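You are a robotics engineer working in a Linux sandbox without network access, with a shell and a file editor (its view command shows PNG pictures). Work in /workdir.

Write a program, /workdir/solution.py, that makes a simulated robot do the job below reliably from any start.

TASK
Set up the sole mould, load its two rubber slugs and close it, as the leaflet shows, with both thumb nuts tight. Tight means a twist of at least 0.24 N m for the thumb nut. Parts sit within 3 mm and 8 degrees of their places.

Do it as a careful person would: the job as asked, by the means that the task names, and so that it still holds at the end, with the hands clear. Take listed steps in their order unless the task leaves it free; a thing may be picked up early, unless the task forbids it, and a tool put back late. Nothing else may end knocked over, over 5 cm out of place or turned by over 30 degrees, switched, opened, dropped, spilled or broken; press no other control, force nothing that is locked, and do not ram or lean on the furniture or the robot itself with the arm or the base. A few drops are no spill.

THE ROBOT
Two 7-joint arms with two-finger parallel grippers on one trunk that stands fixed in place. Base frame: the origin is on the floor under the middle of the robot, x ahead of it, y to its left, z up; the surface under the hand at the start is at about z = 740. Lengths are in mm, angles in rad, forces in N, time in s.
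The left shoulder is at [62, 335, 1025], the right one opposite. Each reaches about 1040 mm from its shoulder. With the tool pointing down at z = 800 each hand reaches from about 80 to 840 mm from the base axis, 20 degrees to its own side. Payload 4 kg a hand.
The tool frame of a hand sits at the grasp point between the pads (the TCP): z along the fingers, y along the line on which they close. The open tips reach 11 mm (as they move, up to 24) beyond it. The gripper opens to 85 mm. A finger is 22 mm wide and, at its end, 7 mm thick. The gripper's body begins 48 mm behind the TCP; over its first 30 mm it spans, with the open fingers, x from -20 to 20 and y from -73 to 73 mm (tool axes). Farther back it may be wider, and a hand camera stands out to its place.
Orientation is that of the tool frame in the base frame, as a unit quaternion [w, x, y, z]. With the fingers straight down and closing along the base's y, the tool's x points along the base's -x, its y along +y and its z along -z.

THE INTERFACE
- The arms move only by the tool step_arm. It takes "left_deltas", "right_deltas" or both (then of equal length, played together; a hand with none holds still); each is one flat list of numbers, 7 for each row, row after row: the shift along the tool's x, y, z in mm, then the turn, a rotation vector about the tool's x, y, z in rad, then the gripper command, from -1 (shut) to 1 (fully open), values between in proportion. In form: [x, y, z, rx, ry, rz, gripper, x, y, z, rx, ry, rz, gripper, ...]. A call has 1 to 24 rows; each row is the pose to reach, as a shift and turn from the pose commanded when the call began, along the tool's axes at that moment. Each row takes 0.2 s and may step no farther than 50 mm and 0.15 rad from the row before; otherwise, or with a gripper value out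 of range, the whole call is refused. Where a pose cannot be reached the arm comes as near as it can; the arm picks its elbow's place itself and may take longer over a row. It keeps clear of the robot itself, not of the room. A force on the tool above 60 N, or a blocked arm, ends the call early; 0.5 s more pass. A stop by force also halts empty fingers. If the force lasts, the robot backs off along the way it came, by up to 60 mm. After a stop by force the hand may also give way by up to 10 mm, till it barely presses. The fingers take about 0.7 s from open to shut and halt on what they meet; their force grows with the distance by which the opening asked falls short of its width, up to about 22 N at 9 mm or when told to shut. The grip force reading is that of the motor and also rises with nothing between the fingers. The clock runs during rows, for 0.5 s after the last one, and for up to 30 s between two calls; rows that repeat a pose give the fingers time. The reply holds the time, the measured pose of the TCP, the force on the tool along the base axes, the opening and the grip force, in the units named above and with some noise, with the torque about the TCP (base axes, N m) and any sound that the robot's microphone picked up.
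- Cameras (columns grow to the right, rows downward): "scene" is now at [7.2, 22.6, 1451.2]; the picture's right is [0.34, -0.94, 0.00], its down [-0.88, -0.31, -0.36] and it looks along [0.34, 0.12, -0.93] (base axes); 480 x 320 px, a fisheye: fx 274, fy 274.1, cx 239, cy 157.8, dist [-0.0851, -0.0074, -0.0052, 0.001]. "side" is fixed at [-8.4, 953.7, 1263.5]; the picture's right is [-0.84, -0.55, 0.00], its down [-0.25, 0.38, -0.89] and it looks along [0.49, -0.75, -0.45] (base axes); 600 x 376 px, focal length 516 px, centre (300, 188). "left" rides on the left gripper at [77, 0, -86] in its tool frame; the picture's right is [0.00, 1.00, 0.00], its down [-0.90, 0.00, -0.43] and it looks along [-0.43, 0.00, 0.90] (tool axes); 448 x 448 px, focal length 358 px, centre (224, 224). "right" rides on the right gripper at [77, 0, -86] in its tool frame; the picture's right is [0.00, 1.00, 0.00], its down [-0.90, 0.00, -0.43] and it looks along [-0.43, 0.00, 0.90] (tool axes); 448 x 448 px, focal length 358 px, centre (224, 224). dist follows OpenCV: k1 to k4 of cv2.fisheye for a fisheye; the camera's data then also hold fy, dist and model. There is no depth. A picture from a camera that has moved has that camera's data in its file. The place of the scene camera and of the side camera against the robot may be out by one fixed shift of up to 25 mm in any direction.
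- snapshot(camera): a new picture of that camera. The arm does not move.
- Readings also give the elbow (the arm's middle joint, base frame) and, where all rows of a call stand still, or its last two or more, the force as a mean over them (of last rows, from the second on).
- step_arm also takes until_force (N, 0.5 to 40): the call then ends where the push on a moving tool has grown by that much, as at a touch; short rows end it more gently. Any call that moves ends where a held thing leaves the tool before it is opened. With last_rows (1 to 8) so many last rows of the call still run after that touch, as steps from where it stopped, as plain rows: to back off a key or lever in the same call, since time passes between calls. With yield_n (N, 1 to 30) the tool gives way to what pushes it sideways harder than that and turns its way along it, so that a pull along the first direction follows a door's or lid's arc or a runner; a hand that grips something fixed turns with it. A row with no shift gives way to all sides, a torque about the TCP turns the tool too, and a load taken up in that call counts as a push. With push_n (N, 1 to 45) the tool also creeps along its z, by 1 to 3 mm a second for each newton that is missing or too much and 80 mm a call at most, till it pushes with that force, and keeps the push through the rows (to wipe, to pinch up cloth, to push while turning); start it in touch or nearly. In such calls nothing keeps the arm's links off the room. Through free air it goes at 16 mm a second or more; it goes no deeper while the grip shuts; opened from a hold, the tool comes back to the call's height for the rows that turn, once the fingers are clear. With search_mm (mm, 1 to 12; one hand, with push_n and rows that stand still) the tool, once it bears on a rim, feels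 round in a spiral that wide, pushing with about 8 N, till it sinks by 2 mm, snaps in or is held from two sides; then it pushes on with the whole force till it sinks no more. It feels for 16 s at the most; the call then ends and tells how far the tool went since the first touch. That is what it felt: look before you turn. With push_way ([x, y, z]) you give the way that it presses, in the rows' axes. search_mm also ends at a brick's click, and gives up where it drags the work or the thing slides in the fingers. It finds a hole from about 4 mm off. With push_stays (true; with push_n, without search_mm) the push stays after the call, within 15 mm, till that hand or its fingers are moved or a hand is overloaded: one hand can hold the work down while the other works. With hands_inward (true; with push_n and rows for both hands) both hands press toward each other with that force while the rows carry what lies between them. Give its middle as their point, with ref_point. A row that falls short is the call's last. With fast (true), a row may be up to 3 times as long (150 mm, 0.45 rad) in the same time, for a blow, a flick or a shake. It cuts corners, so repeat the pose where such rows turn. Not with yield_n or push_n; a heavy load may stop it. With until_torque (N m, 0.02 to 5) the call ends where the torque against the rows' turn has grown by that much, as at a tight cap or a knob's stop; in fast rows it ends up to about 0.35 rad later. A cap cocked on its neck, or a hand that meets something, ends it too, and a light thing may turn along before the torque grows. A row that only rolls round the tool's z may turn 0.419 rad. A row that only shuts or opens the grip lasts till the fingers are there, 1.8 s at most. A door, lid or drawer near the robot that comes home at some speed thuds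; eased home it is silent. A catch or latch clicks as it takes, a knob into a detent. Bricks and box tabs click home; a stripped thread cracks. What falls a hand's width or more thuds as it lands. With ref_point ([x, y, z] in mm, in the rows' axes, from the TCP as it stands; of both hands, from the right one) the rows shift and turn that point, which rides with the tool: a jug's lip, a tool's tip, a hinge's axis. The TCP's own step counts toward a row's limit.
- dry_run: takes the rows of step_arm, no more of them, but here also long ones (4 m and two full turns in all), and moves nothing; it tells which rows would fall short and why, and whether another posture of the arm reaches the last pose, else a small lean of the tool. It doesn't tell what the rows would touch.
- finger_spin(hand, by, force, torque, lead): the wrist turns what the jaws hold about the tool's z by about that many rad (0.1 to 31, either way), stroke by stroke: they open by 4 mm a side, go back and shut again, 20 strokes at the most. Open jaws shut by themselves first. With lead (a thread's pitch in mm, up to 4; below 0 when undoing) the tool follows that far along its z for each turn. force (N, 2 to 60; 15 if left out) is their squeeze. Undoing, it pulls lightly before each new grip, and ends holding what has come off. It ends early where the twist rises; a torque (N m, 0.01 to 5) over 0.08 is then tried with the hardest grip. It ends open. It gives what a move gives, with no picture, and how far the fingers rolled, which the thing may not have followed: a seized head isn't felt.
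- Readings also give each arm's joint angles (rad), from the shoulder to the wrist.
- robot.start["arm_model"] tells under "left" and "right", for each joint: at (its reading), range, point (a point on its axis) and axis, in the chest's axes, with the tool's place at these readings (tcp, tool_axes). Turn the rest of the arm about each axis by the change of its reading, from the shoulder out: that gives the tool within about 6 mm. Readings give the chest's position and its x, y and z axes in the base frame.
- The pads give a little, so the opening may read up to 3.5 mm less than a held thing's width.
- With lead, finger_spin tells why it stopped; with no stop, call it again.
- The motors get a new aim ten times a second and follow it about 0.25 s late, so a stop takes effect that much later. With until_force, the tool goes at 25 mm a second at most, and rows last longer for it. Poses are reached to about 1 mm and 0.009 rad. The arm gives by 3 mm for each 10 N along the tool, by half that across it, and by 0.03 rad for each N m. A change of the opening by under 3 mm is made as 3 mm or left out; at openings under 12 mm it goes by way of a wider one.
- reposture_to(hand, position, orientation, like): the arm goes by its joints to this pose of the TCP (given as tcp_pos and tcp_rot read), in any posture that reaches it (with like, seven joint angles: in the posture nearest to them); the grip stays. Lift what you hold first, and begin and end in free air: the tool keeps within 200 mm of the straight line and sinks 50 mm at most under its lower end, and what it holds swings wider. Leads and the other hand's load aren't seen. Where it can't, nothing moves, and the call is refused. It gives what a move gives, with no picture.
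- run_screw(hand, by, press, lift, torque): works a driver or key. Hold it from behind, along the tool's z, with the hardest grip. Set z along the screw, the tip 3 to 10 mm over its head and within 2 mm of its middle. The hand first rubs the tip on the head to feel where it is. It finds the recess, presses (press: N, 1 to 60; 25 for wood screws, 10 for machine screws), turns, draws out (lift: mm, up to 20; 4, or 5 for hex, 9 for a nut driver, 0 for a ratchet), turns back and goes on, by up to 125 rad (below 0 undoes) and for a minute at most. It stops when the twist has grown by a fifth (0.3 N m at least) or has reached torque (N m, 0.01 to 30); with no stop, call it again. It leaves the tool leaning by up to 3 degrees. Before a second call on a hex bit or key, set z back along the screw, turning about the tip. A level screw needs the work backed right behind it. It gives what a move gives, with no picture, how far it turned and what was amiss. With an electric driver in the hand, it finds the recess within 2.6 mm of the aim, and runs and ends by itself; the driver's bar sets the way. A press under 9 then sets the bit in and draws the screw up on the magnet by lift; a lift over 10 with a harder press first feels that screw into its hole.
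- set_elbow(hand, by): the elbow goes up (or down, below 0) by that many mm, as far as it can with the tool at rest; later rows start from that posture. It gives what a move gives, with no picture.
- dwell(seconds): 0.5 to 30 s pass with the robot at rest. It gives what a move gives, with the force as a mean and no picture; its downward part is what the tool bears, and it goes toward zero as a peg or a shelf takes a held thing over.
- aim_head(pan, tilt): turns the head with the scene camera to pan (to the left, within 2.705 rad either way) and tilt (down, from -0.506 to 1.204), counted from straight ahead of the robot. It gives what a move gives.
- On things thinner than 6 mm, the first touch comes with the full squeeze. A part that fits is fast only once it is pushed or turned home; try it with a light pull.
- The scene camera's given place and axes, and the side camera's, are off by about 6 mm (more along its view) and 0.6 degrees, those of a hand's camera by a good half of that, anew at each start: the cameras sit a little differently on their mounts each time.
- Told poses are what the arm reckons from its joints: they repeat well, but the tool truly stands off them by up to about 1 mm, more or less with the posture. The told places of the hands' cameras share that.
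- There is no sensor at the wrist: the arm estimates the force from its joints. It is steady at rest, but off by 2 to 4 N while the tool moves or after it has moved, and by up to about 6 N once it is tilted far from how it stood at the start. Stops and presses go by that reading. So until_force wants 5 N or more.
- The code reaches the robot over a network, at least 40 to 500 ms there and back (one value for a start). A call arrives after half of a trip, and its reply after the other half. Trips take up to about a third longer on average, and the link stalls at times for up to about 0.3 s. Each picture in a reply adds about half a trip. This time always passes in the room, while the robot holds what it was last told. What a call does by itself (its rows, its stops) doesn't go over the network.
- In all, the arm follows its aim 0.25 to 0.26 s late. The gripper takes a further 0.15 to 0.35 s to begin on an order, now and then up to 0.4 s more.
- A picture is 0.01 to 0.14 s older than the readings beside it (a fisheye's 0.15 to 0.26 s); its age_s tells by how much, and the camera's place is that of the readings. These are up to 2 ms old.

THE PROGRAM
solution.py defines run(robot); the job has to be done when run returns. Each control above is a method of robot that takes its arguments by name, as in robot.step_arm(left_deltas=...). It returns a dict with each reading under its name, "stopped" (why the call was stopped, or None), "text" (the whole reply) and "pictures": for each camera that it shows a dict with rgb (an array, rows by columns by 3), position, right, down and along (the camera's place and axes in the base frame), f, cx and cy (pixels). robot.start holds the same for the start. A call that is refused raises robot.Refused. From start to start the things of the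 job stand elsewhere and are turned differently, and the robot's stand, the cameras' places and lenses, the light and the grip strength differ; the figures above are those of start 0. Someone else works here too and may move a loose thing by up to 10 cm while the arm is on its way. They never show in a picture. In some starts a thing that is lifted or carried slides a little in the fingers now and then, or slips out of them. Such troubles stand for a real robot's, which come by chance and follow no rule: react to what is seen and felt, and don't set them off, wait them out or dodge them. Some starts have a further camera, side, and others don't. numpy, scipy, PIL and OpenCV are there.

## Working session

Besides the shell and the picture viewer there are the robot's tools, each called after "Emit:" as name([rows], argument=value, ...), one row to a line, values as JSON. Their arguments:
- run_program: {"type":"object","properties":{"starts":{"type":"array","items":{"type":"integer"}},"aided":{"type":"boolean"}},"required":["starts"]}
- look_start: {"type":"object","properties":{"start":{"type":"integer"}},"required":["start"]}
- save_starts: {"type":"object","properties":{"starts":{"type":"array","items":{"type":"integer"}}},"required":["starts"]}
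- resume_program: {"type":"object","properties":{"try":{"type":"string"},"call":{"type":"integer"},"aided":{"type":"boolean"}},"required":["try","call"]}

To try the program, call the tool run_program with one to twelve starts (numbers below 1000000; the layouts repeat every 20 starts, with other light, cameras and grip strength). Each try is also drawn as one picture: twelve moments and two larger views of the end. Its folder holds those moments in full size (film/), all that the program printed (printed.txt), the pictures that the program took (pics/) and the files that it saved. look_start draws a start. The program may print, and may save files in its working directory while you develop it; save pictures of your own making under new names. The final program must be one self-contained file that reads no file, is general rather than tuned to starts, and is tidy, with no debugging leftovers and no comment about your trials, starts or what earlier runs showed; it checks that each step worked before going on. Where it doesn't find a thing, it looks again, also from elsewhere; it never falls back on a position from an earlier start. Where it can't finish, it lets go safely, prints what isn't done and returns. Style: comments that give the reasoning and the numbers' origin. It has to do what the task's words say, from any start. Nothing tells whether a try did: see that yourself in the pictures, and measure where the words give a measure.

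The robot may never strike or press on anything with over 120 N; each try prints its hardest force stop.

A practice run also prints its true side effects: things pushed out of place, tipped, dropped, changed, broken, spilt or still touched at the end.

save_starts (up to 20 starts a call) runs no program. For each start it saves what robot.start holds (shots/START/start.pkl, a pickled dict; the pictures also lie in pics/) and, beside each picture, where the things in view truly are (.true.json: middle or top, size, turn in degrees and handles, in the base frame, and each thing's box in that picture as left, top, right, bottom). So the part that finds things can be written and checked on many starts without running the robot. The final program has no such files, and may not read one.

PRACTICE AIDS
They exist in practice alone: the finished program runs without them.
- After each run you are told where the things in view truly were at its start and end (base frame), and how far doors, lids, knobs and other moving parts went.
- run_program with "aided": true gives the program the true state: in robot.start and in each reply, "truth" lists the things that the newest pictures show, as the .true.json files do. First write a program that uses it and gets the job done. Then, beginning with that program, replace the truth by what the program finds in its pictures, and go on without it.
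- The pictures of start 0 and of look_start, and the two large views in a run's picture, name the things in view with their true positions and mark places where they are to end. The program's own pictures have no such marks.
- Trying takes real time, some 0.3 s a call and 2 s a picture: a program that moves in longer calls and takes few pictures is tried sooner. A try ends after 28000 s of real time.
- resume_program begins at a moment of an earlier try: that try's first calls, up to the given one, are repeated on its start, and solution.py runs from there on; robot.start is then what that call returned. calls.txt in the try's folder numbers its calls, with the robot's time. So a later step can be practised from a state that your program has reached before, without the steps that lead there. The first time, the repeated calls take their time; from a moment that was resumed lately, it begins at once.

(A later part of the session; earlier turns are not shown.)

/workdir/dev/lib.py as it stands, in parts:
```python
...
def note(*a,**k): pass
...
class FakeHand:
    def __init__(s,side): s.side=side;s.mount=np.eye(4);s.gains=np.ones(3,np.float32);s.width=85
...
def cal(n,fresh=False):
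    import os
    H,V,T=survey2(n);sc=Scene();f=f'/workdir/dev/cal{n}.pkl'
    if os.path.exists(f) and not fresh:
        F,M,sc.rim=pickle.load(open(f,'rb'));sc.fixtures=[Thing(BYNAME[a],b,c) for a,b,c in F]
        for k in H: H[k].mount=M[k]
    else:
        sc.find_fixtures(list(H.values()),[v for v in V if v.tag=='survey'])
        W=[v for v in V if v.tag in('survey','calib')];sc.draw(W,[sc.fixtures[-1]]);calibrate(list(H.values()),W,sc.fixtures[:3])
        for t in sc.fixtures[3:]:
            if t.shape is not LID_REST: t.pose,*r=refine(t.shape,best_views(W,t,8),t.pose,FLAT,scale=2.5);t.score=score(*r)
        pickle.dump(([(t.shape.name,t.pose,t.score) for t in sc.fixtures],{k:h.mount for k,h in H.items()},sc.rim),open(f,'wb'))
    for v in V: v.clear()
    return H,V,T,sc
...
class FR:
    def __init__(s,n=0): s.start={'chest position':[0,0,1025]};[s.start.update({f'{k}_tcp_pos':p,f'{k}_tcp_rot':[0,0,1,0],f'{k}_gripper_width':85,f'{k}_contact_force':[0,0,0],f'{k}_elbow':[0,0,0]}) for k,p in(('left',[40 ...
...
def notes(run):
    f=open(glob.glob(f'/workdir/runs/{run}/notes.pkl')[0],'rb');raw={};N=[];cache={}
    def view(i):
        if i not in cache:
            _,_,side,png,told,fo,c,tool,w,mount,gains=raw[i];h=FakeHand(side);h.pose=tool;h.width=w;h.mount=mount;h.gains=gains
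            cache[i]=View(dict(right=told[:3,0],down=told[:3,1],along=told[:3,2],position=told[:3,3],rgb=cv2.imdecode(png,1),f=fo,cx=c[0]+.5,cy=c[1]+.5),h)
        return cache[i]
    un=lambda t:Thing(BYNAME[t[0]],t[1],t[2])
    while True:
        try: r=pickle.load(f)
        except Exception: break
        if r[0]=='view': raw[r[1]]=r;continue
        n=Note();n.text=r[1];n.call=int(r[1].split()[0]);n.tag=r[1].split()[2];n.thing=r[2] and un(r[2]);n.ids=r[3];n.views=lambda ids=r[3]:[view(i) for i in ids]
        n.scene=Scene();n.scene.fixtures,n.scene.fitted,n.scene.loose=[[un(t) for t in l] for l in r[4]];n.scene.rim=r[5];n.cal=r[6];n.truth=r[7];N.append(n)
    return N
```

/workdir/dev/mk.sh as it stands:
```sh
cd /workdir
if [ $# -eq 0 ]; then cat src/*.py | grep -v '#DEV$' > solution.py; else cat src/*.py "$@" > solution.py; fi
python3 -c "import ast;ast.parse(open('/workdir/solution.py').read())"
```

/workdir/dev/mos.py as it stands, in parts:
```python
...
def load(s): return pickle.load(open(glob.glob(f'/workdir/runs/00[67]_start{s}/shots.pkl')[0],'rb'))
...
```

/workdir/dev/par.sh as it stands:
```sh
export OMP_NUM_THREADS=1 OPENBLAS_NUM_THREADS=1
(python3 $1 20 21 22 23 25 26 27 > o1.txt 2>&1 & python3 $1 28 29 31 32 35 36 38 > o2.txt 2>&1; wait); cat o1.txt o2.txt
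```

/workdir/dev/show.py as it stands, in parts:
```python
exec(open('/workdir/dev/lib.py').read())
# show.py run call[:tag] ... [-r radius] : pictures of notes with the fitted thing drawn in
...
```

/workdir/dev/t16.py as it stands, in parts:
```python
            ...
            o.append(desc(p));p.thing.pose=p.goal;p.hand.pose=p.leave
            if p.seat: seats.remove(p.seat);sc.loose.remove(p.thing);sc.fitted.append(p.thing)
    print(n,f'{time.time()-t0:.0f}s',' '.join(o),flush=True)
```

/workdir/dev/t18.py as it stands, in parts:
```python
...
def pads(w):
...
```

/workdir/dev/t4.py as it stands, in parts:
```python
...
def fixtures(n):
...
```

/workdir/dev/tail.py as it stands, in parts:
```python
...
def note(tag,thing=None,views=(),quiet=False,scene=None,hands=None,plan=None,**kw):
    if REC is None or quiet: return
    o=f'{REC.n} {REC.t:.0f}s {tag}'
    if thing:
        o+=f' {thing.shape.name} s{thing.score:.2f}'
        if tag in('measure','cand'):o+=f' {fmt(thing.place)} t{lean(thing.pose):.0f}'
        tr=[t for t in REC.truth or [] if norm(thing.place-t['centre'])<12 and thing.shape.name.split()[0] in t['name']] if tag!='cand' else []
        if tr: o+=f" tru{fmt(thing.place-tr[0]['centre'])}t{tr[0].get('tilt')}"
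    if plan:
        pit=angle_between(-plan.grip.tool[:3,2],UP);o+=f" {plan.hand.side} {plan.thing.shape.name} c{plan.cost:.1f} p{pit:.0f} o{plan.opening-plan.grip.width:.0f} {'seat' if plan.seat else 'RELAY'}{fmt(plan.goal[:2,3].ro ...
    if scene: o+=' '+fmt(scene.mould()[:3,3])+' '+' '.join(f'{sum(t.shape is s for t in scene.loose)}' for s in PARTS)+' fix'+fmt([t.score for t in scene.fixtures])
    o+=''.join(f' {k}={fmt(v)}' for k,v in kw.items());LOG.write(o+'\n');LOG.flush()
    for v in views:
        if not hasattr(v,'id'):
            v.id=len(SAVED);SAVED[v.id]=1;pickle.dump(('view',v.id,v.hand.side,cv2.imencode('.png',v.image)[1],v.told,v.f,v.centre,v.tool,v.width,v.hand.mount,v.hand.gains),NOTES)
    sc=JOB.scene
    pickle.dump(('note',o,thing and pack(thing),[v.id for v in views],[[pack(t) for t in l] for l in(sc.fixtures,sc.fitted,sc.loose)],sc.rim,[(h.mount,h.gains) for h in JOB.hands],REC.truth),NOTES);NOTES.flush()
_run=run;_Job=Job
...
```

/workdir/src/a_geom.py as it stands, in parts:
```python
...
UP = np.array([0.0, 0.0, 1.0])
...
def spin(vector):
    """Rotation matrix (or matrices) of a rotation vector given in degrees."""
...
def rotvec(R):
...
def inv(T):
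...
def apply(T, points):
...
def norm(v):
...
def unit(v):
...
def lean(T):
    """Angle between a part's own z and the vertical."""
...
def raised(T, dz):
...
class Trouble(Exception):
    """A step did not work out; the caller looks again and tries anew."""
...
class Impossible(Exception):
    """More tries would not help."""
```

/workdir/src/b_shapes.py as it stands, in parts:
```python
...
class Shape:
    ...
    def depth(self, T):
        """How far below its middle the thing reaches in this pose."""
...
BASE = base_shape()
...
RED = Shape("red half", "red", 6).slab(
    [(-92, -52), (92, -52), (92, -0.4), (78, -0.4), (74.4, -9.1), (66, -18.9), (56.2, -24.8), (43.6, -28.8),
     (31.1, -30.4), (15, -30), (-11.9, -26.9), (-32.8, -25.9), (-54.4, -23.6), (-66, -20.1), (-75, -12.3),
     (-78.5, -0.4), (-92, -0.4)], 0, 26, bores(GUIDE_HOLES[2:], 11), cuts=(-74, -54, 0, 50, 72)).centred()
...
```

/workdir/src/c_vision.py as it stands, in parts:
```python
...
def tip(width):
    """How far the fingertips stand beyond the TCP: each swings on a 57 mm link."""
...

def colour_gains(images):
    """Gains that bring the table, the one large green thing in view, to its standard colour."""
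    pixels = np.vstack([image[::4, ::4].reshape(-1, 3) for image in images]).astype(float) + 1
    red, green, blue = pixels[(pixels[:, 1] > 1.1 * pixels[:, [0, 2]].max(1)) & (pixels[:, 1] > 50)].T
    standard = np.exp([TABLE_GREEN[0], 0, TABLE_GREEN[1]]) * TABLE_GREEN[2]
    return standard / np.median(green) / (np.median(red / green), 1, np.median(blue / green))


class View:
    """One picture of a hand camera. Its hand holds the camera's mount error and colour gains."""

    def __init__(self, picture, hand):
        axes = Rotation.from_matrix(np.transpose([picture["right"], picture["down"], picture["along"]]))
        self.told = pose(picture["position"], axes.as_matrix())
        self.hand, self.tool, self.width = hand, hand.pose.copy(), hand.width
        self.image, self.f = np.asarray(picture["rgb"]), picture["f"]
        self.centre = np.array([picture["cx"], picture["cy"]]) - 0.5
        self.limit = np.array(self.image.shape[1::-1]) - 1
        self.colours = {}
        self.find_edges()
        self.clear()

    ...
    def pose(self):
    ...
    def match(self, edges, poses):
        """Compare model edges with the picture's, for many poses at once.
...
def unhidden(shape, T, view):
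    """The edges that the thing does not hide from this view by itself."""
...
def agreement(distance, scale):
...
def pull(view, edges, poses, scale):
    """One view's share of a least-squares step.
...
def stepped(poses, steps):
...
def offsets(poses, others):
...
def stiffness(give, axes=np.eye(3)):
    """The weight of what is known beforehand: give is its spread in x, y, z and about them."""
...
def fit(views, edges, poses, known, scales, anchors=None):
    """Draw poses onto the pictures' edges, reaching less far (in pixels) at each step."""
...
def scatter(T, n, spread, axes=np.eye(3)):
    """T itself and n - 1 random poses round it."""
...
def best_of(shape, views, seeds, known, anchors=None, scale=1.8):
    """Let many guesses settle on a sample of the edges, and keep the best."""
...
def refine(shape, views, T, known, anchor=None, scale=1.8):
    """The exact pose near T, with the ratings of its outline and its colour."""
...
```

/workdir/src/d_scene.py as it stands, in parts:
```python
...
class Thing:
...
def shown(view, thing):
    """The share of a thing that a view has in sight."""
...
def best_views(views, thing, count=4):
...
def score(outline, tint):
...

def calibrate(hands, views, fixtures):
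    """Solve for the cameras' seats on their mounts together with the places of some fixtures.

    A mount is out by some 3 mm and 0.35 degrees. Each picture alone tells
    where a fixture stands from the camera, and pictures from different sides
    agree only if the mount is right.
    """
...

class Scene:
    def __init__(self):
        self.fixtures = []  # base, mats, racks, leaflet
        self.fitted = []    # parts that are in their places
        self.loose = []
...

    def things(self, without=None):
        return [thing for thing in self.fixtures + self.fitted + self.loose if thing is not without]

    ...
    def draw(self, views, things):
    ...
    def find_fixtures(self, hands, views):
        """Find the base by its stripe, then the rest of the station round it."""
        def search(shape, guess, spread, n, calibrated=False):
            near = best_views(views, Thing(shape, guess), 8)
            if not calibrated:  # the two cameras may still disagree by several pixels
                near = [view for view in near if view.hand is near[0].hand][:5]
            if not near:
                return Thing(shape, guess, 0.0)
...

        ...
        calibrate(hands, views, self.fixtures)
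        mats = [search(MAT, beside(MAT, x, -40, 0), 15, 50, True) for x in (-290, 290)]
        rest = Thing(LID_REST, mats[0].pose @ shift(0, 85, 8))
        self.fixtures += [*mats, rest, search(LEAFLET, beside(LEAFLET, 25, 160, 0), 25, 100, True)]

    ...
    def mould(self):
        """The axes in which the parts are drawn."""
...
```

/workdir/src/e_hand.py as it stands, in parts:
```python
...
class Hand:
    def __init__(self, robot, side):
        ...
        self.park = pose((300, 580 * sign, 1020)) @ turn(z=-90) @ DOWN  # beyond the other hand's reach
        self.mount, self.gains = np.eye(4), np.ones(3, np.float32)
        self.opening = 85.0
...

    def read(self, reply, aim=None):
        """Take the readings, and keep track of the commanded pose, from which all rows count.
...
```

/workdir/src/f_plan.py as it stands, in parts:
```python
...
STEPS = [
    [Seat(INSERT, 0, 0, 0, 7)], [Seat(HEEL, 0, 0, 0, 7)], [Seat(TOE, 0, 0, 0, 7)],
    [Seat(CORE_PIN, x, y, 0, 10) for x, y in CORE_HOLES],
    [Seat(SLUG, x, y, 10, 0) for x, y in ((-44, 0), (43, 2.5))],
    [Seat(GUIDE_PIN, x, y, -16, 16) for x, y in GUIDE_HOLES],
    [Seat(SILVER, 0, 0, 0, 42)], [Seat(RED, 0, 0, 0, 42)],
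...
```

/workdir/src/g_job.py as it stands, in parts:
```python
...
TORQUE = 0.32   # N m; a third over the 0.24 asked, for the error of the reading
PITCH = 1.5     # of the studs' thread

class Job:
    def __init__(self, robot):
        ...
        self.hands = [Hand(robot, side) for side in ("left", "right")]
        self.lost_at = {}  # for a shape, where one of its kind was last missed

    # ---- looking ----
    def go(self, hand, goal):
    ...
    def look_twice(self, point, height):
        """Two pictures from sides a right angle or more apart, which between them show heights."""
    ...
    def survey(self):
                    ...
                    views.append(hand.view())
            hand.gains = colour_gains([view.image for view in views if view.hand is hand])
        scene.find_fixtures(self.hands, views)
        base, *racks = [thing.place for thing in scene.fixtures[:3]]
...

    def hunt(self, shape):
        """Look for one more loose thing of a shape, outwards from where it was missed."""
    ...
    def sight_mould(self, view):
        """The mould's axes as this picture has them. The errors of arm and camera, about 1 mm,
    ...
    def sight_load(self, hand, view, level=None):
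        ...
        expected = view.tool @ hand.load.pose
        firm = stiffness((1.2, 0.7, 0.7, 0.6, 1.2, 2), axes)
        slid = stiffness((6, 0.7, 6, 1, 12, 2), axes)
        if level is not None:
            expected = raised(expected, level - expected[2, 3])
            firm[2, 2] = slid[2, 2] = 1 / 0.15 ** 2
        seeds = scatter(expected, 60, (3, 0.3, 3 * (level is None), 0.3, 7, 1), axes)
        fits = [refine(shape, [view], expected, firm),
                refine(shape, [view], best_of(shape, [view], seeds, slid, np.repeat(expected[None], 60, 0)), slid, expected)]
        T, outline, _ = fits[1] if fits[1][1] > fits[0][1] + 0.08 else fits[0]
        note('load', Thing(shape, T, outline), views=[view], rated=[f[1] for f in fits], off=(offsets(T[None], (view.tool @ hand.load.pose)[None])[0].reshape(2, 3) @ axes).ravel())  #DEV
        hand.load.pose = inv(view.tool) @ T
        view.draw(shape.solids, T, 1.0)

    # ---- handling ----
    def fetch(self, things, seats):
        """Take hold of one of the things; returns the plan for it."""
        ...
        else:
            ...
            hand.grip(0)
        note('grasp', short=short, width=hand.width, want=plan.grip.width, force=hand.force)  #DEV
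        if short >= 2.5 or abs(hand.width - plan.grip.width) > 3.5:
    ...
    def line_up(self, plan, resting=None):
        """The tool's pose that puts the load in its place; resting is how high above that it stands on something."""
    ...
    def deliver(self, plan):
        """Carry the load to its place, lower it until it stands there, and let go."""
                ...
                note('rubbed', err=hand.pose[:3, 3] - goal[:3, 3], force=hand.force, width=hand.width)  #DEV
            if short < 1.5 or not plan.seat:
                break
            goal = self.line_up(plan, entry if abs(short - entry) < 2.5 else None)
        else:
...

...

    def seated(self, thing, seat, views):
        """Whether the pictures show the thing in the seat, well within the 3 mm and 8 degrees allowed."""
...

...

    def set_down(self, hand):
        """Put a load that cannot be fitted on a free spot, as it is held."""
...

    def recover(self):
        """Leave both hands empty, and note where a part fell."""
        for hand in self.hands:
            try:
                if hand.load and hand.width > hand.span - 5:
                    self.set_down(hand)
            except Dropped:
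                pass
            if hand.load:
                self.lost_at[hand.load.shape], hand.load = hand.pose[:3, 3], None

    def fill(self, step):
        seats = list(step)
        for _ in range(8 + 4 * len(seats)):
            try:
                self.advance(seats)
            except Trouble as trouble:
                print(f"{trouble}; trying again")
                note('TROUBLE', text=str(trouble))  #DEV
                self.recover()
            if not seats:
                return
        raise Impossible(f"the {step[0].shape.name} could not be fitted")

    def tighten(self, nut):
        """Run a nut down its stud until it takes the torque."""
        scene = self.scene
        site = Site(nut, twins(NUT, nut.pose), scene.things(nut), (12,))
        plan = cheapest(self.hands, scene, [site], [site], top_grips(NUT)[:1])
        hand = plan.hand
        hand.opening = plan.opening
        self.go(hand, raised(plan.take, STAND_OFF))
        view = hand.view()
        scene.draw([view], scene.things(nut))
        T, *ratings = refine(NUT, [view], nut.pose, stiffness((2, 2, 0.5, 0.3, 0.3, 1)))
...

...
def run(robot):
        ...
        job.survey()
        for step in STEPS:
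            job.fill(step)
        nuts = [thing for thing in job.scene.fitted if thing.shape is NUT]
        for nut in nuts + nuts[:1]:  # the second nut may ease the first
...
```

```bash
cd /workdir && python3 - <<'E'
p='/workdir/src/c_vision.py';s=open(p).read()
s=s.replace('''def colour_gains(images):''','''def pad_edges(width):
    """The clearest lines of the two pads, as rows of edges in tool axes."""
    z0, z1, rows = tip(width) - 37.5, tip(width), []
    lines = [((11, 1.4, z0 + 3), (11, 1.4, z1 - 2)), ((11, 6.55, z0 + 3), (11, 6.55, z1 - 2)),
             ((11, 2.4, z0), (11, 5.6, z0)), ((-6, 0, z1), (6, 0, z1)), ((-8, 0, z0), (8, 0, z0)),
             ((-11, 0, z0 + 3), (-11, 0, z1 - 5))]
    for (one, other), side in itertools.product(lines, (-1, 1)):
        points = (np.linspace(one, other, 8) + (0, width / 2, 0)) * (1, side, 1)
        rows += [np.r_[point, unit(points[-1] - points[0]), -UP, -UP, 0] for point in points]
    return np.array(rows)


def colour_gains(images):''')
s=s.replace('''    def __init__(self, picture, hand):
        axes =''','''    def __init__(self, picture, hand):
        self.picture = picture
        axes =''')
open(p,'w').write(s)
p='/workdir/src/d_scene.py';s=open(p).read()
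a=s.index("def calibrate(");b=s.index("class Scene:")
s=s[:a]+'''def sighting(view, edges, T, known, error):
    """A pose in the camera's axes and the root of its weight; error adds what the picture cannot tell."""
    weight, _, moved = [a[0] for a in pull(view, edges, T[None], 0.7)[:3]]
    spread = np.linalg.inv(moved.T * weight @ moved + known) + np.diag(np.repeat(error, 3)) ** 2
    return view, inv(view.pose) @ T, np.linalg.inv(np.linalg.cholesky(spread))


def sight_pads(hand, views):
    """Where the hand's own open fingers stand from its camera. In the mean of many pictures only they are sharp."""
    view = View({**views[-1].picture, "rgb": np.mean([view.image for view in views], axis=0)}, hand)
    view.tool, view.depth[:] = views[-1].tool, 5000
    edges, known = pad_edges(np.mean([view.width for view in views])), stiffness((5, 5, 5, 0.3, 0.3, 0.3))
    poses = fit([view], [edges], scatter(view.tool, 400, (4, 4, 4, 0, 0, 0)), known, (8, 6, 4, 3, 2, 1.5, 1, 1))
    T = poses[agreement(view.match(edges, poses)[1], 1.5).mean(1).argmax()]
    hand.pads = sighting(view, edges, T, known, (0.1, 0.3))
    hand.mount = inv(view.told) @ view.tool @ inv(hand.pads[1])


def calibrate(hands, views, fixtures):
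    """Solve for the cameras' seats on their mounts together with the places of some fixtures.

    A mount is out by some 3 mm and 0.35 degrees. The pads fix it near the
    fingers. Farther off, each picture tells where a fixture stands from the
    camera, and pictures from different sides agree only if the mount is right.
    """
    loose, sightings = stiffness((8, 8, 8, 0.7, 0.7, 2)), []
    for (i, thing), view in itertools.product(enumerate(fixtures), views):
        if shown(view, thing) > 0.7:
            seeds = scatter(thing.pose, 40, (4, 4, 2, 0, 0, 0.5))
            T, outline, _ = refine(thing.shape, [view], best_of(thing.shape, [view], seeds, loose), loose)
            if outline > 0.45:
                sightings.append((i, *sighting(view, unhidden(thing.shape, T, view), T, loose, (0.7, 0.1))))

    def unpack(x):
        steps = np.zeros((len(fixtures), 6))
        steps[:, [0, 1, 5]] = x[12:].reshape(-1, 3)
        return ({hand: pose(row[:3], spin(row[3:])) for hand, row in zip(hands, x[:12].reshape(2, 6))},
                stepped(np.array([thing.pose for thing in fixtures]), steps))

    def misses(x):
        mounts, poses = unpack(x)
        pairs = [(poses[i], *rest) for i, *rest in sightings] + [(hand.pads[0].tool, *hand.pads) for hand in hands]
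        return np.concatenate([x[:12] / np.tile([4, 4, 4, 0.3, 0.3, 0.3], 2), x[12:] / 20] + [
            root @ offsets((view.told @ mounts[view.hand] @ seen)[None], T[None])[0] for T, view, seen, root in pairs])

    x = np.concatenate([np.r_[hand.mount[:3, 3], rotvec(hand.mount[:3, :3])] for hand in hands] + [np.zeros(3 * len(fixtures))])
    mounts, poses = unpack(least_squares(misses, x, loss="cauchy", f_scale=2).x)
    for hand in hands:
        hand.mount = mounts[hand]
    for thing, T in zip(fixtures, poses):
        thing.pose = T
    return sightings  #DEV


'''+s[b:]
s=s.replace('''        def search(shape, guess, spread, n, calibrated=False):
            near = best_views(views, Thing(shape, guess), 8)
            if not calibrated:  # the two cameras may still disagree by several pixels
                near = [view for view in near if view.hand is near[0].hand][:5]
''','''        def search(shape, guess, spread, n):
            near = best_views(views, Thing(shape, guess), 7)
''').replace("15, 50, True)","15, 50)").replace("25, 100, True)","25, 100)")
open(p,'w').write(s)
p='/workdir/src/g_job.py';s=open(p).read()
s=s.replace('''            hand.gains = colour_gains([view.image for view in views if view.hand is hand])
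''','''            own = [view for view in views if view.hand is hand]
            hand.gains = colour_gains([view.image for view in own])
            sight_pads(hand, own)
''')
open(p,'w').write(s)
p='/workdir/src/e_hand.py';s=open(p).read()
s=s.replace("self.mount, self.gains = np.eye(4), np.ones(3, np.float32)","self.mount, self.gains, self.pads = np.eye(4), np.ones(3, np.float32), None  # the camera's calibration")
open(p,'w').write(s)
p='/workdir/dev/lib.py';s=open(p).read()
s=s.replace("        sc.find_fixtures(list(H.values()),[v for v in V if v.tag=='survey'])\n","        for h in H.values(): sight_pads(h,[v for v in V if v.tag=='survey' and v.hand is h])\n        sc.find_fixtures(list(H.values()),[v for v in V if v.tag=='survey']);sc.first=[h.mount for h in H.values()]\n")
s=s.replace("sc.draw(W,[sc.fixtures[-1]]);calibrate(","sc.draw(W,[sc.fixtures[-1]]);sc.sight=calibrate(")
open(p,'w').write(s)
E
cd dev && cat > t21.py <<'E'
exec(open('lib.py').read())
for n in map(int,sys.argv[1:]):
    H,V,T,sc=cal(n,True);o=f'{n} base{sc.mould()[:2,3].round(1)} fx{min(t.score for t in sc.fixtures):.2f}'
    for h,m in zip(H.values(),sc.first):
        d=np.array([offsets((v.pose@s)[None],sc.fixtures[i].pose[None])[0] for i,v,s,r in sc.sight if v.hand is h and i==0] or [np.zeros(6)]*1)
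        e=inv(m)@h.mount
        o+=f" | {h.side[0]} n{len(d)} mean{d.mean(0)[:3].round(1)} sd{d.std(0)[:3].round(1)} tilt{abs(d[:,3:5]).mean():.2f} 1st{norm(rotvec(e[:3,:3])):.2f}"
    print(o,flush=True)
E
sh par.sh t21.py
```

```text
20 base[488.5 220.9] fx0.77 | l n5 mean[-0.1  0.1 -1. ] sd[1.1 1.4 0.2] tilt0.17 1st0.16 | r n1 mean[0. 0. 0.] sd[0. 0. 0.] tilt0.00 1st0.23
21 base[491.3 269. ] fx0.82 | l n5 mean[-0.  -0.  -0.1] sd[0.7 0.7 0.1] tilt0.11 1st0.25 | r n1 mean[0. 0. 0.] sd[0. 0. 0.] tilt0.00 1st0.15
22 base[441.7 220.3] fx0.64 | l n5 mean[-0.  -0.1 -0.7] sd[0.5 0.7 0.5] tilt0.15 1st0.31 | r n1 mean[0. 0. 0.] sd[0. 0. 0.] tilt0.00 1st0.14
23 base[488.8  70.4] fx0.80 | l n6 mean[-0.1 -0.  -0.4] sd[0.7 0.6 0.5] tilt0.12 1st0.15 | r n1 mean[0. 0. 0.] sd[0. 0. 0.] tilt0.00 1st0.21
25 base[442.1  69.8] fx0.81 | l n6 mean[-0.1  0.  -0.4] sd[0.3 0.5 0.7] tilt0.16 1st0.22 | r n1 mean[0. 0. 0.] sd[0. 0. 0.] tilt0.00 1st0.17
26 base[488.1 270.6] fx0.74 | l n6 mean[ 0.   0.  -0.8] sd[0.7 0.6 0.4] tilt0.12 1st0.12 | r n1 mean[0. 0. 0.] sd[0. 0. 0.] tilt0.00 1st0.13
27 base[539.6 169.2] fx0.76 | l n5 mean[ 0.   0.  -0.2] sd[0.8 0.4 0.2] tilt0.11 1st0.08 | r n1 mean[0. 0. 0.] sd[0. 0. 0.] tilt0.00 1st0.09
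28 base[440.9 120.9] fx0.81 | l n6 mean[ 0.   0.  -0.6] sd[0.7 0.4 0.6] tilt0.15 1st0.31 | r n1 mean[0. 0. 0.] sd[0. 0. 0.] tilt0.00 1st0.25
29 base[491.  219.7] fx0.75 | l n5 mean[-0.  -0.  -0.8] sd[0.3 0.6 0.4] tilt0.11 1st0.30 | r n1 mean[0. 0. 0.] sd[0. 0. 0.] tilt0.00 1st0.22
31 base[539.3 170.4] fx0.63 | l n5 mean[-0.2  0.1 -0.7] sd[0.9 0.7 0.3] tilt0.12 1st0.17 | r n1 mean[0. 0. 0.] sd[0. 0. 0.] tilt0.00 1st0.14
32 base[541.4 270.1] fx0.55 | l n5 mean[ 0.   0.  -0.7] sd[0.5 0.6 0.4] tilt0.12 1st0.13 | r n1 mean[0. 0. 0.] sd[0. 0. 0.] tilt0.00 1st0.14
35 base[489.1 168.6] fx0.72 | l n5 mean[-0.1 -0.  -0.9] sd[0.9 0.7 0.3] tilt0.15 1st0.09 | r n1 mean[0. 0. 0.] sd[0. 0. 0.] tilt0.00 1st0.10
36 base[488.6 219.2] fx0.79 | l n5 mean[-0.1  0.  -1.1] sd[0.7 0.5 0.2] tilt0.12 1st0.11 | r n1 mean[0. 0. 0.] sd[0. 0. 0.] tilt0.00 1st0.20
38 base[441.4 218.7] fx0.67 | l n5 mean[-0.1  0.  -0.7] sd[0.6 0.6 0.5] tilt0.15 1st0.45 | r n1 mean[0. 0. 0.] sd[0. 0. 0.] tilt0.00 1st0.24
```

```bash
cd /workdir && python3 - <<'E'
p='/workdir/src/g_job.py';s=open(p).read()
a=s.index("        firm = stiffness((1.2, 0.7");b=s.index("        note('load'")
s=s[:a]+'''        if level is not None:
            expected = raised(expected, level - expected[2, 3])
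        fits = []
        # Held firm, it is where it was taken. If it has slid, then only along the pads.
        for give, n in (((0.7, 0.3, 0.5, 0.4, 0.8, 1.5), 12), ((3, 0.3, 3, 0.5, 6, 1.5), 100)):
            known, seeds = stiffness(give, axes), scatter(expected, n, give, axes)
            if level is not None:
                known[2, 2], seeds[:, 2, 3] = 1 / 0.15 ** 2, level
            fits.append(refine(shape, [view], best_of(shape, [view], seeds, known, seeds[[0] * n]), known, expected))
        T, outline, _ = fits[1] if fits[1][1] > fits[0][1] + 0.1 else fits[0]
'''+s[b:]
a=s.index("    def seated(");b=s.index("    def set_down(")
s=s[:a]+'''    def sits(self, thing, seat, views):
        """Whether the pictures show the thing in the seat, well within the 3 mm and 8 degrees allowed."""
        scene, shape = self.scene, thing.shape
        scene.draw(views, scene.things(thing))
        goal, known = scene.mould() @ seat.pose, stiffness((3, 3, 1, 2, 2, 3))
        T, *ratings = refine(shape, views, best_of(shape, views, scatter(goal, 12, (1, 1, 0.3, 0, 0, 0.5)), known), known, goal)
        views[-1].draw(shape.solids, T)
        off = inv(self.sight_mould(views[-1]) @ seat.pose) @ T
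        note('seated', Thing(shape, T, score(*ratings)), views=views, off=off[:3, 3], turn=rotvec(off[:3, :3]), ratings=ratings)  #DEV
        return score(*ratings) > 0.45 and norm(off[:3, 3]) < 2.2 and lean(off) < 5

    def confirm(self, thing, seat, views):
        """Book a thing as fitted or as loose; it gets a second, closer look before it counts as loose."""
        scene = self.scene
        good = self.sits(thing, seat, views) or self.sits(thing, seat, self.look_twice(thing.place, 150 + thing.shape.radius))
        scene.fitted.pop(seat, None)
        scene.loose = [other for other in scene.loose if other is not thing]
        if good:
            scene.fitted[seat] = Thing(thing.shape, scene.mould() @ seat.pose)
        else:
            scene.loose.append(thing)
        return good

    def audit(self):
        """Check that all fitted parts that can still be seen are in their places."""
        scene = self.scene
        views = self.look_twice(scene.mould()[:3, 3] + 15 * UP, 270)
        for seat, thing in list(scene.fitted.items()):
            scene.draw(views, scene.things(thing))
            if max(shown(view, thing) for view in views) > 0.7 and not self.confirm(thing, seat, views):
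                print(f"a {thing.shape.name} has left its place")
        self.audit_due = False

    def advance(self, seats):
        """Bring one part into one of the seats, or at least a stage nearer."""
        scene, shape = self.scene, seats[0].shape
        if sum(thing.shape is shape for thing in scene.loose) < len(seats):
            self.hunt(shape)
        # Whatever lies astray on the mould has to go first.
        things = [thing for thing in scene.loose if self.over_mould(thing.place)][:1]
        things = things or sorted((thing for thing in scene.loose if thing.shape is shape),
                                  key=lambda thing: -thing.score)[:len(seats)]
        plan = self.fetch(things, seats if things[0].shape is shape else [])
        thing = self.deliver(plan)
        if plan.seat and not self.confirm(thing, plan.seat, [plan.hand.view()]):
            raise Trouble(f"the {shape.name} does not sit right")
        self.audit_due |= bool(plan.seat) and shape is RED  # the last sight of the inside

    def over_mould(self, point, margin=0):
        return (abs(apply(inv(self.scene.mould()), point)[:2]) < BASE.size[:2] / 2 + margin).all()

'''+s[b:]
a=s.index("    def recover(");b=s.index("    def tighten(")
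s=s[:a]+'''    def recover(self):
        """Leave both hands empty, and note where a part fell."""
        for hand in self.hands:
            self.audit_due |= self.over_mould(hand.pose[:3, 3], 40)
            if hand.load and hand.width > hand.span - 5:
                self.set_down(hand)
            if hand.load:
                self.lost_at[hand.load.shape], hand.load = hand.pose[:3, 3], None

    def empty_seats(self):
        """Those of the first step that is not complete."""
        steps = ([seat for seat in step if seat not in self.scene.fitted] for step in STEPS)
        return next(filter(None, steps), [])

    def assemble(self):
        best, idle, upset = 0, 0, False
        while self.empty_seats():
            idle = 0 if len(self.scene.fitted) > best else idle + 1
            best = max(best, len(self.scene.fitted))
            if idle > PATIENCE:
                raise Impossible(f"the {self.empty_seats()[0].shape.name} could not be fitted")
            try:
                if upset:
                    self.recover()
                if self.audit_due:
                    self.audit()
                upset = False
                self.advance(self.empty_seats())
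            except Trouble as trouble:
                print(f"{trouble}; trying again")
                note('TROUBLE', text=str(trouble))  #DEV
                upset = True

'''+s[b:]
s=s.replace('''        for step in STEPS:
            job.fill(step)
        nuts = [thing for thing in job.scene.fitted if''','''        job.assemble()
        nuts = [thing for thing in job.scene.fitted.values() if''')
s=s.replace('''was last missed
''','''was last missed
        self.audit_due = False
''')
s=s.replace('''PITCH = 1.5 ''','''PATIENCE = 4   # rounds without a further part fitted, before the job is given up
PITCH = 1.5 ''')
s=s.replace('''            if short < 1.5 or not plan.seat:
                break
            goal = self.line_up(plan, entry if abs(short - entry) < 2.5 else None)''','''            if not plan.seat or (short < 1.5 and (entry or short > -1.2 or attempt)):
                break
            # What the part stands on tells its height, which one picture alone does not.
            goal = self.line_up(plan, entry if abs(short - entry) < 5 else None)''')
s=s.replace("note('grasp', short=short","note('grasp', Thing(shape, plan.lying), short=short")
open(p,'w').write(s)
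p='/workdir/src/d_scene.py';s=open(p).read()
s=s.replace("self.fitted = []    # parts that are in their places","self.fitted = {}    # for each filled seat, its part")
s=s.replace("for thing in self.fixtures + self.fitted + self.loose if","for thing in (*self.fixtures, *self.fitted.values(), *self.loose) if")
open(p,'w').write(s)
p='/workdir/dev/tail.py';s=open(p).read()
s=s.replace("(sc.fixtures,sc.fitted,sc.loose)","(sc.fixtures,sc.fitted.values(),sc.loose)")
open(p,'w').write(s)
p='/workdir/dev/lib.py';s=open(p).read()
s=s.replace("n.scene.rim=r[5];","n.scene.fitted=dict(enumerate(n.scene.fitted));n.scene.rim=r[5];")
open(p,'w').write(s)
p='/workdir/dev/t16.py';s=open(p).read()
s=s.replace("sc.fitted.append(p.thing)","sc.fitted[p.seat]=p.thing")
open(p,'w').write(s)
E
sh dev/mk.sh dev/tail.py
```

```text
(no output)
```

Emit:
run_program(starts=[40,41,43,46,49,55], aided=true)

```text
start 40: the program ran to its end; ended at 420 s after 246 calls; force stops 0; side effects: mould heel is still touched; picture: runs/013_start40/film.png
truly, at the start (base frame, mm): guide pin middle [575.0, 26.0, 778.0], turned -90.0 degrees; guide pin middle [575.0, -38.0, 778.0], turned -90.0 degrees; guide pin middle [575.0, -102.0, 778.0], turned -90.0 degrees; guide pin middle [575.0, -166.0, 778.0], turned -90.0 degrees; core pin middle [315.0, 152.0, 752.0], turned 12.0 degrees; core pin middle [442.0, -261.0, 752.0], turned 88.0 degrees; core pin middle [520.0, -102.0, 761.0], turned -90.0 degrees; core pin middle [503.0, -166.0, 761.0], turned 116.0 degrees; heel tread plate middle [447.0, 15.0, 754.0], turned -90.0 degrees; size insert middle [383.0, -36.0, 754.0], turned 167.0 degrees; toe tread plate middle [448.0, -153.0, 754.0], turned -90.0 degrees; rubber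 slug middle [325.0, 196.0, 747.0], turned -110.0 degrees; rubber slug middle [356.0, 138.0, 747.0], turned -167.0 degrees; red cavity half middle [328.0, 447.0, 762.0], turned -90.0 degrees; silver cavity half middle [412.0, 496.0, 762.0], turned -89.0 degrees; mould lid middle [525.0, 498.0, 778.0], turned -89.0 degrees
truly, at the end (base frame, mm): guide pin middle [575.0, 26.0, 778.0], turned -90.0 degrees; guide pin middle [575.0, -38.0, 778.0], turned -90.0 degrees; guide pin middle [575.0, -102.0, 778.0], turned -90.0 degrees; guide pin middle [575.0, -166.0, 778.0], turned -90.0 degrees; core pin middle [315.0, 152.0, 752.0], turned 12.0 degrees; core pin middle [442.0, -261.0, 752.0], turned 88.0 degrees; core pin middle [520.0, -102.0, 761.0], turned -90.0 degrees; core pin middle [503.0, -166.0, 761.0], turned 116.0 degrees; heel tread plate middle [301.0, 578.0, 1001.0], turned 91.0 degrees; size insert middle [490.0, 220.0, 769.0], turned -91.0 degrees; toe tread plate middle [448.0, -153.0, 754.0], turned -90.0 degrees; rubber slug middle [325.0, 196.0, 747.0], turned -110.0 degrees; rubber slug middle [356.0, 138.0, 747.0], turned -167.0 degrees; red cavity half middle [328.0, 447.0, 762.0], turned -90.0 degrees; silver cavity half middle [412.0, 496.0, 762.0], turned -89.0 degrees; mould lid middle [525.0, 498.0, 778.0], turned -89.0 degrees
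the size insert does not go into its place; trying again
the size insert does not go into its place; trying again
the size insert does not go into its place; trying again
the heel plate does not go into its place; trying again
there is no room to put the heel plate down; trying again
there is no room to put the heel plate down; trying again
there is no room to put the heel plate down; trying again
there is no room to put the heel plate down; trying again
Not done: the heel plate could not be fitted.

start 41: the program ran to its end; ended at 1698 s after 793 calls; force stops 0; side effects: none; picture: runs/013_start41/film.png
truly, at the start (base frame, mm): guide pin middle [575.0, 76.0, 778.0], turned -90.0 degrees; guide pin middle [575.0, 12.0, 778.0], turned -90.0 degrees; guide pin middle [575.0, -52.0, 778.0], turned -90.0 degrees; guide pin middle [575.0, -116.0, 778.0], turned -90.0 degrees; core pin middle [302.0, 72.0, 761.0], turned -88.0 degrees; core pin middle [759.0, 0.0, 752.0], turned 171.0 degrees; core pin middle [520.0, -52.0, 761.0], turned -90.0 degrees; core pin middle [520.0, -116.0, 761.0], turned -90.0 degrees; heel tread plate middle [364.0, 61.0, 754.0], turned 12.0 degrees; size insert middle [460.0, 35.0, 754.0], turned 30.0 degrees; toe tread plate middle [448.0, -103.0, 754.0], turned -90.0 degrees; rubber slug middle [602.0, 210.0, 747.0], turned -8.0 degrees; rubber slug middle [372.0, 197.0, 747.0], turned -1.0 degrees; red cavity half middle [367.0, 604.0, 762.0], turned 97.0 degrees; silver cavity half middle [445.0, 557.0, 762.0], turned -91.0 degrees; mould lid middle [558.0, 555.0, 778.0], turned -91.0 degrees
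truly, at the end (base frame, mm): guide pin middle [530.0, 196.0, 777.0], turned -94.0 degrees; guide pin middle [530.0, 344.0, 777.0], turned -82.0 degrees; guide pin middle [450.0, 196.0, 777.0], turned -79.0 degrees; guide pin middle [450.0, 344.0, 777.0], turned -91.0 degrees; core pin middle [489.0, 336.0, 776.0], turned -106.0 degrees; core pin middle [496.0, 206.0, 776.0], turned -169.0 degrees; core pin middle [490.0, 292.0, 776.0], turned 101.0 degrees; core pin middle [489.0, 249.0, 776.0], turned -86.0 degrees; heel tread plate middle [489.0, 315.0, 769.0], turned -89.0 degrees; size insert middle [490.0, 270.0, 769.0], turned -89.0 degrees; toe tread plate middle [490.0, 225.0, 769.0], turned -89.0 degrees; rubber slug middle [489.0, 315.0, 781.0], turned -8.0 degrees; rubber slug middle [492.0, 228.0, 781.0], turned -3.0 degrees; red cavity half middle [416.0, 371.0, 759.0], turned 52.0 degrees; silver cavity half middle [516.0, 270.0, 777.0], turned -91.0 degrees; mould lid middle [560.0, 554.0, 778.0], turned -90.0 degrees
the core pin does not go into its place; trying again
the core pin does not go into its place; trying again
the core pin does not go into its place; trying again
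the core pin does not go into its place; trying again
the core pin left the fingers; trying again
the core pin is not where it was; trying again
the slug is not where it was; trying again
the slug does not sit right; trying again
the guide pin is not where it was; trying again
the red half left the fingers; trying again
the red half is not where it was; trying again
a guide pin has left its place
the guide pin is not where it was; trying again
the guide pin is not where it was; trying again
the guide pin is not where it was; trying again
Not done: the guide pin could not be fitted.

start 43: the program crashed; ended at 1323 s after 740 calls; force stops 0; side effects: none; picture: runs/013_start43/film.png
truly, at the start (base frame, mm): guide pin middle [575.0, -124.0, 778.0], turned -90.0 degrees; guide pin middle [575.0, -188.0, 778.0], turned -90.0 degrees; guide pin middle [575.0, -252.0, 778.0], turned -90.0 degrees; guide pin middle [575.0, -316.0, 778.0], turned -90.0 degrees; core pin middle [588.0, 36.0, 752.0], turned -86.0 degrees; core pin middle [520.0, -379.0, 752.0], turned -150.0 degrees; core pin middle [499.0, -291.0, 761.0], turned -47.0 degrees; core pin middle [520.0, -316.0, 761.0], turned -90.0 degrees; heel tread plate middle [448.0, -135.0, 754.0], turned -90.0 degrees; size insert middle [448.0, -217.0, 754.0], turned -90.0 degrees; toe tread plate middle [448.0, -303.0, 754.0], turned -90.0 degrees; rubber slug middle [588.0, -23.0, 747.0], turned -168.0 degrees; rubber slug middle [328.0, -271.0, 756.0], turned -23.0 degrees; red cavity half middle [324.0, 357.0, 762.0], turned -91.0 degrees; silver cavity half middle [409.0, 355.0, 762.0], turned -91.0 degrees; mould lid middle [556.0, 430.0, 777.0], turned -116.0 degrees
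truly, at the end (base frame, mm): guide pin middle [529.0, -4.0, 777.0], turned -98.0 degrees; guide pin middle [450.0, 144.0, 777.0], turned -96.0 degrees; guide pin middle [449.0, -4.0, 777.0], turned -79.0 degrees; guide pin middle [530.0, 144.0, 777.0], turned -81.0 degrees; core pin middle [490.0, 136.0, 776.0], turned -79.0 degrees; core pin middle [494.0, 5.0, 776.0], turned -148.0 degrees; core pin middle [489.0, 50.0, 776.0], turned -50.0 degrees; core pin middle [490.0, 93.0, 776.0], turned -77.0 degrees; heel tread plate middle [489.0, 115.0, 769.0], turned -90.0 degrees; size insert middle [490.0, 70.0, 769.0], turned -90.0 degrees; toe tread plate middle [489.0, 25.0, 769.0], turned -90.0 degrees; rubber slug middle [490.0, 114.0, 781.0], turned 147.0 degrees; rubber slug middle [492.0, 27.0, 781.0], turned -32.0 degrees; red cavity half middle [463.0, 71.0, 777.0], turned -90.0 degrees; silver cavity half middle [516.0, 70.0, 777.0], turned -90.0 degrees; mould lid middle [490.0, 71.0, 812.0], turned -90.0 degrees
the toe plate does not go into its place; trying again
the slug is not where it was; trying again
the thumb nut does not go into its place; trying again
the thumb nut does not go into its place; trying again
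the thumb nut left the fingers; trying again
the thumb nut is not where it was; trying again
the thumb nut does not go into its place; trying again
Not done: the thumb nut could not be fitted.
Traceback (most recent call last):
  File "solution.py", line 1834, in run
    try: _run(REC)
         ~~~~^^^^^
  File "solution.py", line 1787, in run
    job.park()
    ~~~~~~~~^^
  File "solution.py", line 1773, in park
    hand.travel(hand.park, Relief(self.scene.things()))
    ~~~~~~~~~~~^^^^^^^^^^^^^^^^^^^^^^^^^^^^^^^^^^^^^^^^
  File "solution.py", line 1179, in travel
    arrived = self.play(poses)
  File "solution.py", line 1106, in play
    raise Dropped(f"the {self.load.shape.name} left the fingers")
<run_path>.Dropped: the thumb nut left the fingers

start 46: the program ran to its end; ended at 426 s after 233 calls; force stops 0; side effects: mould size is still touched; picture: runs/013_start46/film.png
truly, at the start (base frame, mm): guide pin middle [575.0, 76.0, 778.0], turned -90.0 degrees; guide pin middle [575.0, 12.0, 778.0], turned -90.0 degrees; guide pin middle [575.0, -52.0, 778.0], turned -90.0 degrees; guide pin middle [575.0, -116.0, 778.0], turned -90.0 degrees; core pin middle [362.0, -18.0, 761.0], turned -16.0 degrees; core pin middle [697.0, -207.0, 752.0], turned -120.0 degrees; core pin middle [520.0, -52.0, 761.0], turned -90.0 degrees; core pin middle [520.0, -116.0, 761.0], turned -90.0 degrees; heel tread plate middle [725.0, -95.0, 745.0], turned -95.0 degrees; size insert middle [468.0, -20.0, 754.0], turned -66.0 degrees; toe tread plate middle [448.0, -103.0, 754.0], turned -90.0 degrees; rubber slug middle [351.0, 297.0, 747.0], turned -46.0 degrees; rubber slug middle [478.0, -208.0, 747.0], turned -43.0 degrees; red cavity half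 middle [356.0, 539.0, 762.0], turned -87.0 degrees; silver cavity half middle [439.0, 559.0, 762.0], turned -86.0 degrees; mould lid middle [589.0, 611.0, 776.0], turned 90.0 degrees
truly, at the end (base frame, mm): guide pin middle [575.0, 76.0, 778.0], turned -90.0 degrees; guide pin middle [575.0, 12.0, 778.0], turned -90.0 degrees; guide pin middle [575.0, -52.0, 778.0], turned -90.0 degrees; guide pin middle [575.0, -116.0, 778.0], turned -90.0 degrees; core pin middle [362.0, -18.0, 761.0], turned -16.0 degrees; core pin middle [697.0, -207.0, 752.0], turned -120.0 degrees; core pin middle [520.0, -52.0, 761.0], turned -90.0 degrees; core pin middle [520.0, -116.0, 761.0], turned -90.0 degrees; heel tread plate middle [725.0, -95.0, 745.0], turned -95.0 degrees; size insert middle [299.0, 581.0, 999.0], turned 0.0 degrees; toe tread plate middle [448.0, -103.0, 754.0], turned -90.0 degrees; rubber slug middle [351.0, 297.0, 747.0], turned -46.0 degrees; rubber slug middle [478.0, -208.0, 747.0], turned -43.0 degrees; red cavity half middle [356.0, 539.0, 762.0], turned -87.0 degrees; silver cavity half middle [439.0, 559.0, 762.0], turned -86.0 degrees; mould lid middle [589.0, 611.0, 776.0], turned 90.0 degrees
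the size insert does not go into its place; trying again
the size insert does not go into its place; trying again
the size insert does not go into its place; trying again
the size insert does not go into its place; trying again
Not done: the size insert could not be fitted.

start 49: the program ran to its end; ended at 1108 s after 516 calls; force stops 0; side effects: none; picture: runs/013_start49/film.png
truly, at the start (base frame, mm): guide pin middle [575.0, 26.0, 778.0], turned -90.0 degrees; guide pin middle [575.0, -38.0, 778.0], turned -90.0 degrees; guide pin middle [575.0, -102.0, 778.0], turned -90.0 degrees; guide pin middle [575.0, -166.0, 778.0], turned -90.0 degrees; core pin middle [599.0, 188.0, 752.0], turned -9.0 degrees; core pin middle [569.0, 78.0, 745.0], turned 0.0 degrees; core pin middle [520.0, -102.0, 761.0], turned -90.0 degrees; core pin middle [520.0, -166.0, 761.0], turned -90.0 degrees; heel tread plate middle [312.0, 64.0, 754.0], turned -114.0 degrees; size insert middle [461.0, -89.0, 754.0], turned -76.0 degrees; toe tread plate middle [448.0, -153.0, 754.0], turned -90.0 degrees; rubber slug middle [625.0, 128.0, 747.0], turned 83.0 degrees; rubber slug middle [354.0, 157.0, 747.0], turned 171.0 degrees; red cavity half middle [324.0, 413.0, 762.0], turned 81.0 degrees; silver cavity half middle [425.0, 510.0, 762.0], turned -90.0 degrees; mould lid middle [536.0, 591.0, 777.0], turned -80.0 degrees
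truly, at the end (base frame, mm): guide pin middle [450.0, 146.0, 777.0], turned -86.0 degrees; guide pin middle [485.0, 44.0, 778.0], turned -153.0 degrees; guide pin middle [575.0, -102.0, 778.0], turned -90.0 degrees; guide pin middle [575.0, -166.0, 778.0], turned -90.0 degrees; core pin middle [489.0, 243.0, 776.0], turned -16.0 degrees; core pin middle [491.0, 199.0, 776.0], turned -95.0 degrees; core pin middle [495.0, 156.0, 776.0], turned -89.0 degrees; heel tread plate middle [489.0, 266.0, 769.0], turned -90.0 degrees; size insert middle [489.0, 220.0, 769.0], turned -90.0 degrees; toe tread plate middle [491.0, 175.0, 769.0], turned -90.0 degrees; rubber slug middle [490.0, 265.0, 781.0], turned 78.0 degrees; rubber slug middle [493.0, 177.0, 781.0], turned 174.0 degrees; red cavity half middle [324.0, 413.0, 762.0], turned 81.0 degrees; silver cavity half middle [425.0, 510.0, 762.0], turned -90.0 degrees; mould lid middle [536.0, 591.0, 777.0], turned -80.0 degrees; clamp collar middle [380.0, -211.0, 751.0], turned -4.0 degrees
no grip is free on the size insert; trying again
the size insert is hard to make out; trying again
the size insert does not go into its place; trying again
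the core pin does not go into its place; trying again
the guide pin does not go into its place; trying again
the guide pin left the fingers; trying again
the guide pin is not where it was; trying again
the guide pin is not where it was; trying again
the guide pin is not where it was; trying again
Not done: the guide pin could not be fitted.

start 55: the program ran to its end; ended at 1504 s after 825 calls; force stops 0; side effects: none; picture: runs/013_start55/film.png
truly, at the start (base frame, mm): guide pin middle [575.0, -24.0, 778.0], turned -90.0 degrees; guide pin middle [575.0, -88.0, 778.0], turned -90.0 degrees; guide pin middle [575.0, -152.0, 778.0], turned -90.0 degrees; guide pin middle [575.0, -216.0, 778.0], turned -90.0 degrees; core pin middle [287.0, 65.0, 752.0], turned -27.0 degrees; core pin middle [276.0, -128.0, 745.0], turned 92.0 degrees; core pin middle [520.0, -152.0, 761.0], turned -90.0 degrees; core pin middle [520.0, -216.0, 761.0], turned -90.0 degrees; heel tread plate middle [366.0, -333.0, 745.0], turned -146.0 degrees; size insert middle [448.0, -117.0, 754.0], turned -90.0 degrees; toe tread plate middle [448.0, -203.0, 754.0], turned -90.0 degrees; rubber slug middle [321.0, -213.0, 756.0], turned -139.0 degrees; rubber slug middle [335.0, 86.0, 747.0], turned 104.0 degrees; red cavity half middle [339.0, 386.0, 762.0], turned 79.0 degrees; silver cavity half middle [453.0, 450.0, 762.0], turned -88.0 degrees; mould lid middle [556.0, 529.0, 778.0], turned 93.0 degrees
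truly, at the end (base frame, mm): guide pin middle [446.0, 96.0, 777.0], turned -93.0 degrees; guide pin middle [527.0, 94.0, 777.0], turned -80.0 degrees; guide pin middle [449.0, 244.0, 777.0], turned -91.0 degrees; guide pin middle [529.0, 242.0, 777.0], turned -124.0 degrees; core pin middle [487.0, 148.0, 776.0], turned -28.0 degrees; core pin middle [490.0, 235.0, 776.0], turned 57.0 degrees; core pin middle [488.0, 191.0, 776.0], turned -86.0 degrees; heel tread plate middle [488.0, 214.0, 769.0], turned -91.0 degrees; size insert middle [487.0, 169.0, 769.0], turned -91.0 degrees; toe tread plate middle [487.0, 124.0, 769.0], turned -91.0 degrees; rubber slug middle [490.0, 213.0, 781.0], turned -138.0 degrees; rubber slug middle [489.0, 127.0, 781.0], turned 101.0 degrees; red cavity half middle [461.0, 170.0, 777.0], turned -91.0 degrees; silver cavity half middle [515.0, 169.0, 777.0], turned -91.0 degrees; mould lid middle [489.0, 169.0, 812.0], turned 89.0 degrees; clamp collar middle [489.0, 275.0, 803.0], turned 120.0 degrees
the silver half does not go into its place; trying again
the silver half does not go into its place; trying again
the thumb nut does not go into its place; trying again
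the right arm does not get to its pose; trying again
a collar has left its place
the collar does not go into its place; trying again
the collar does not go into its place; trying again
Not done: the thumb nut could not be fitted.
```

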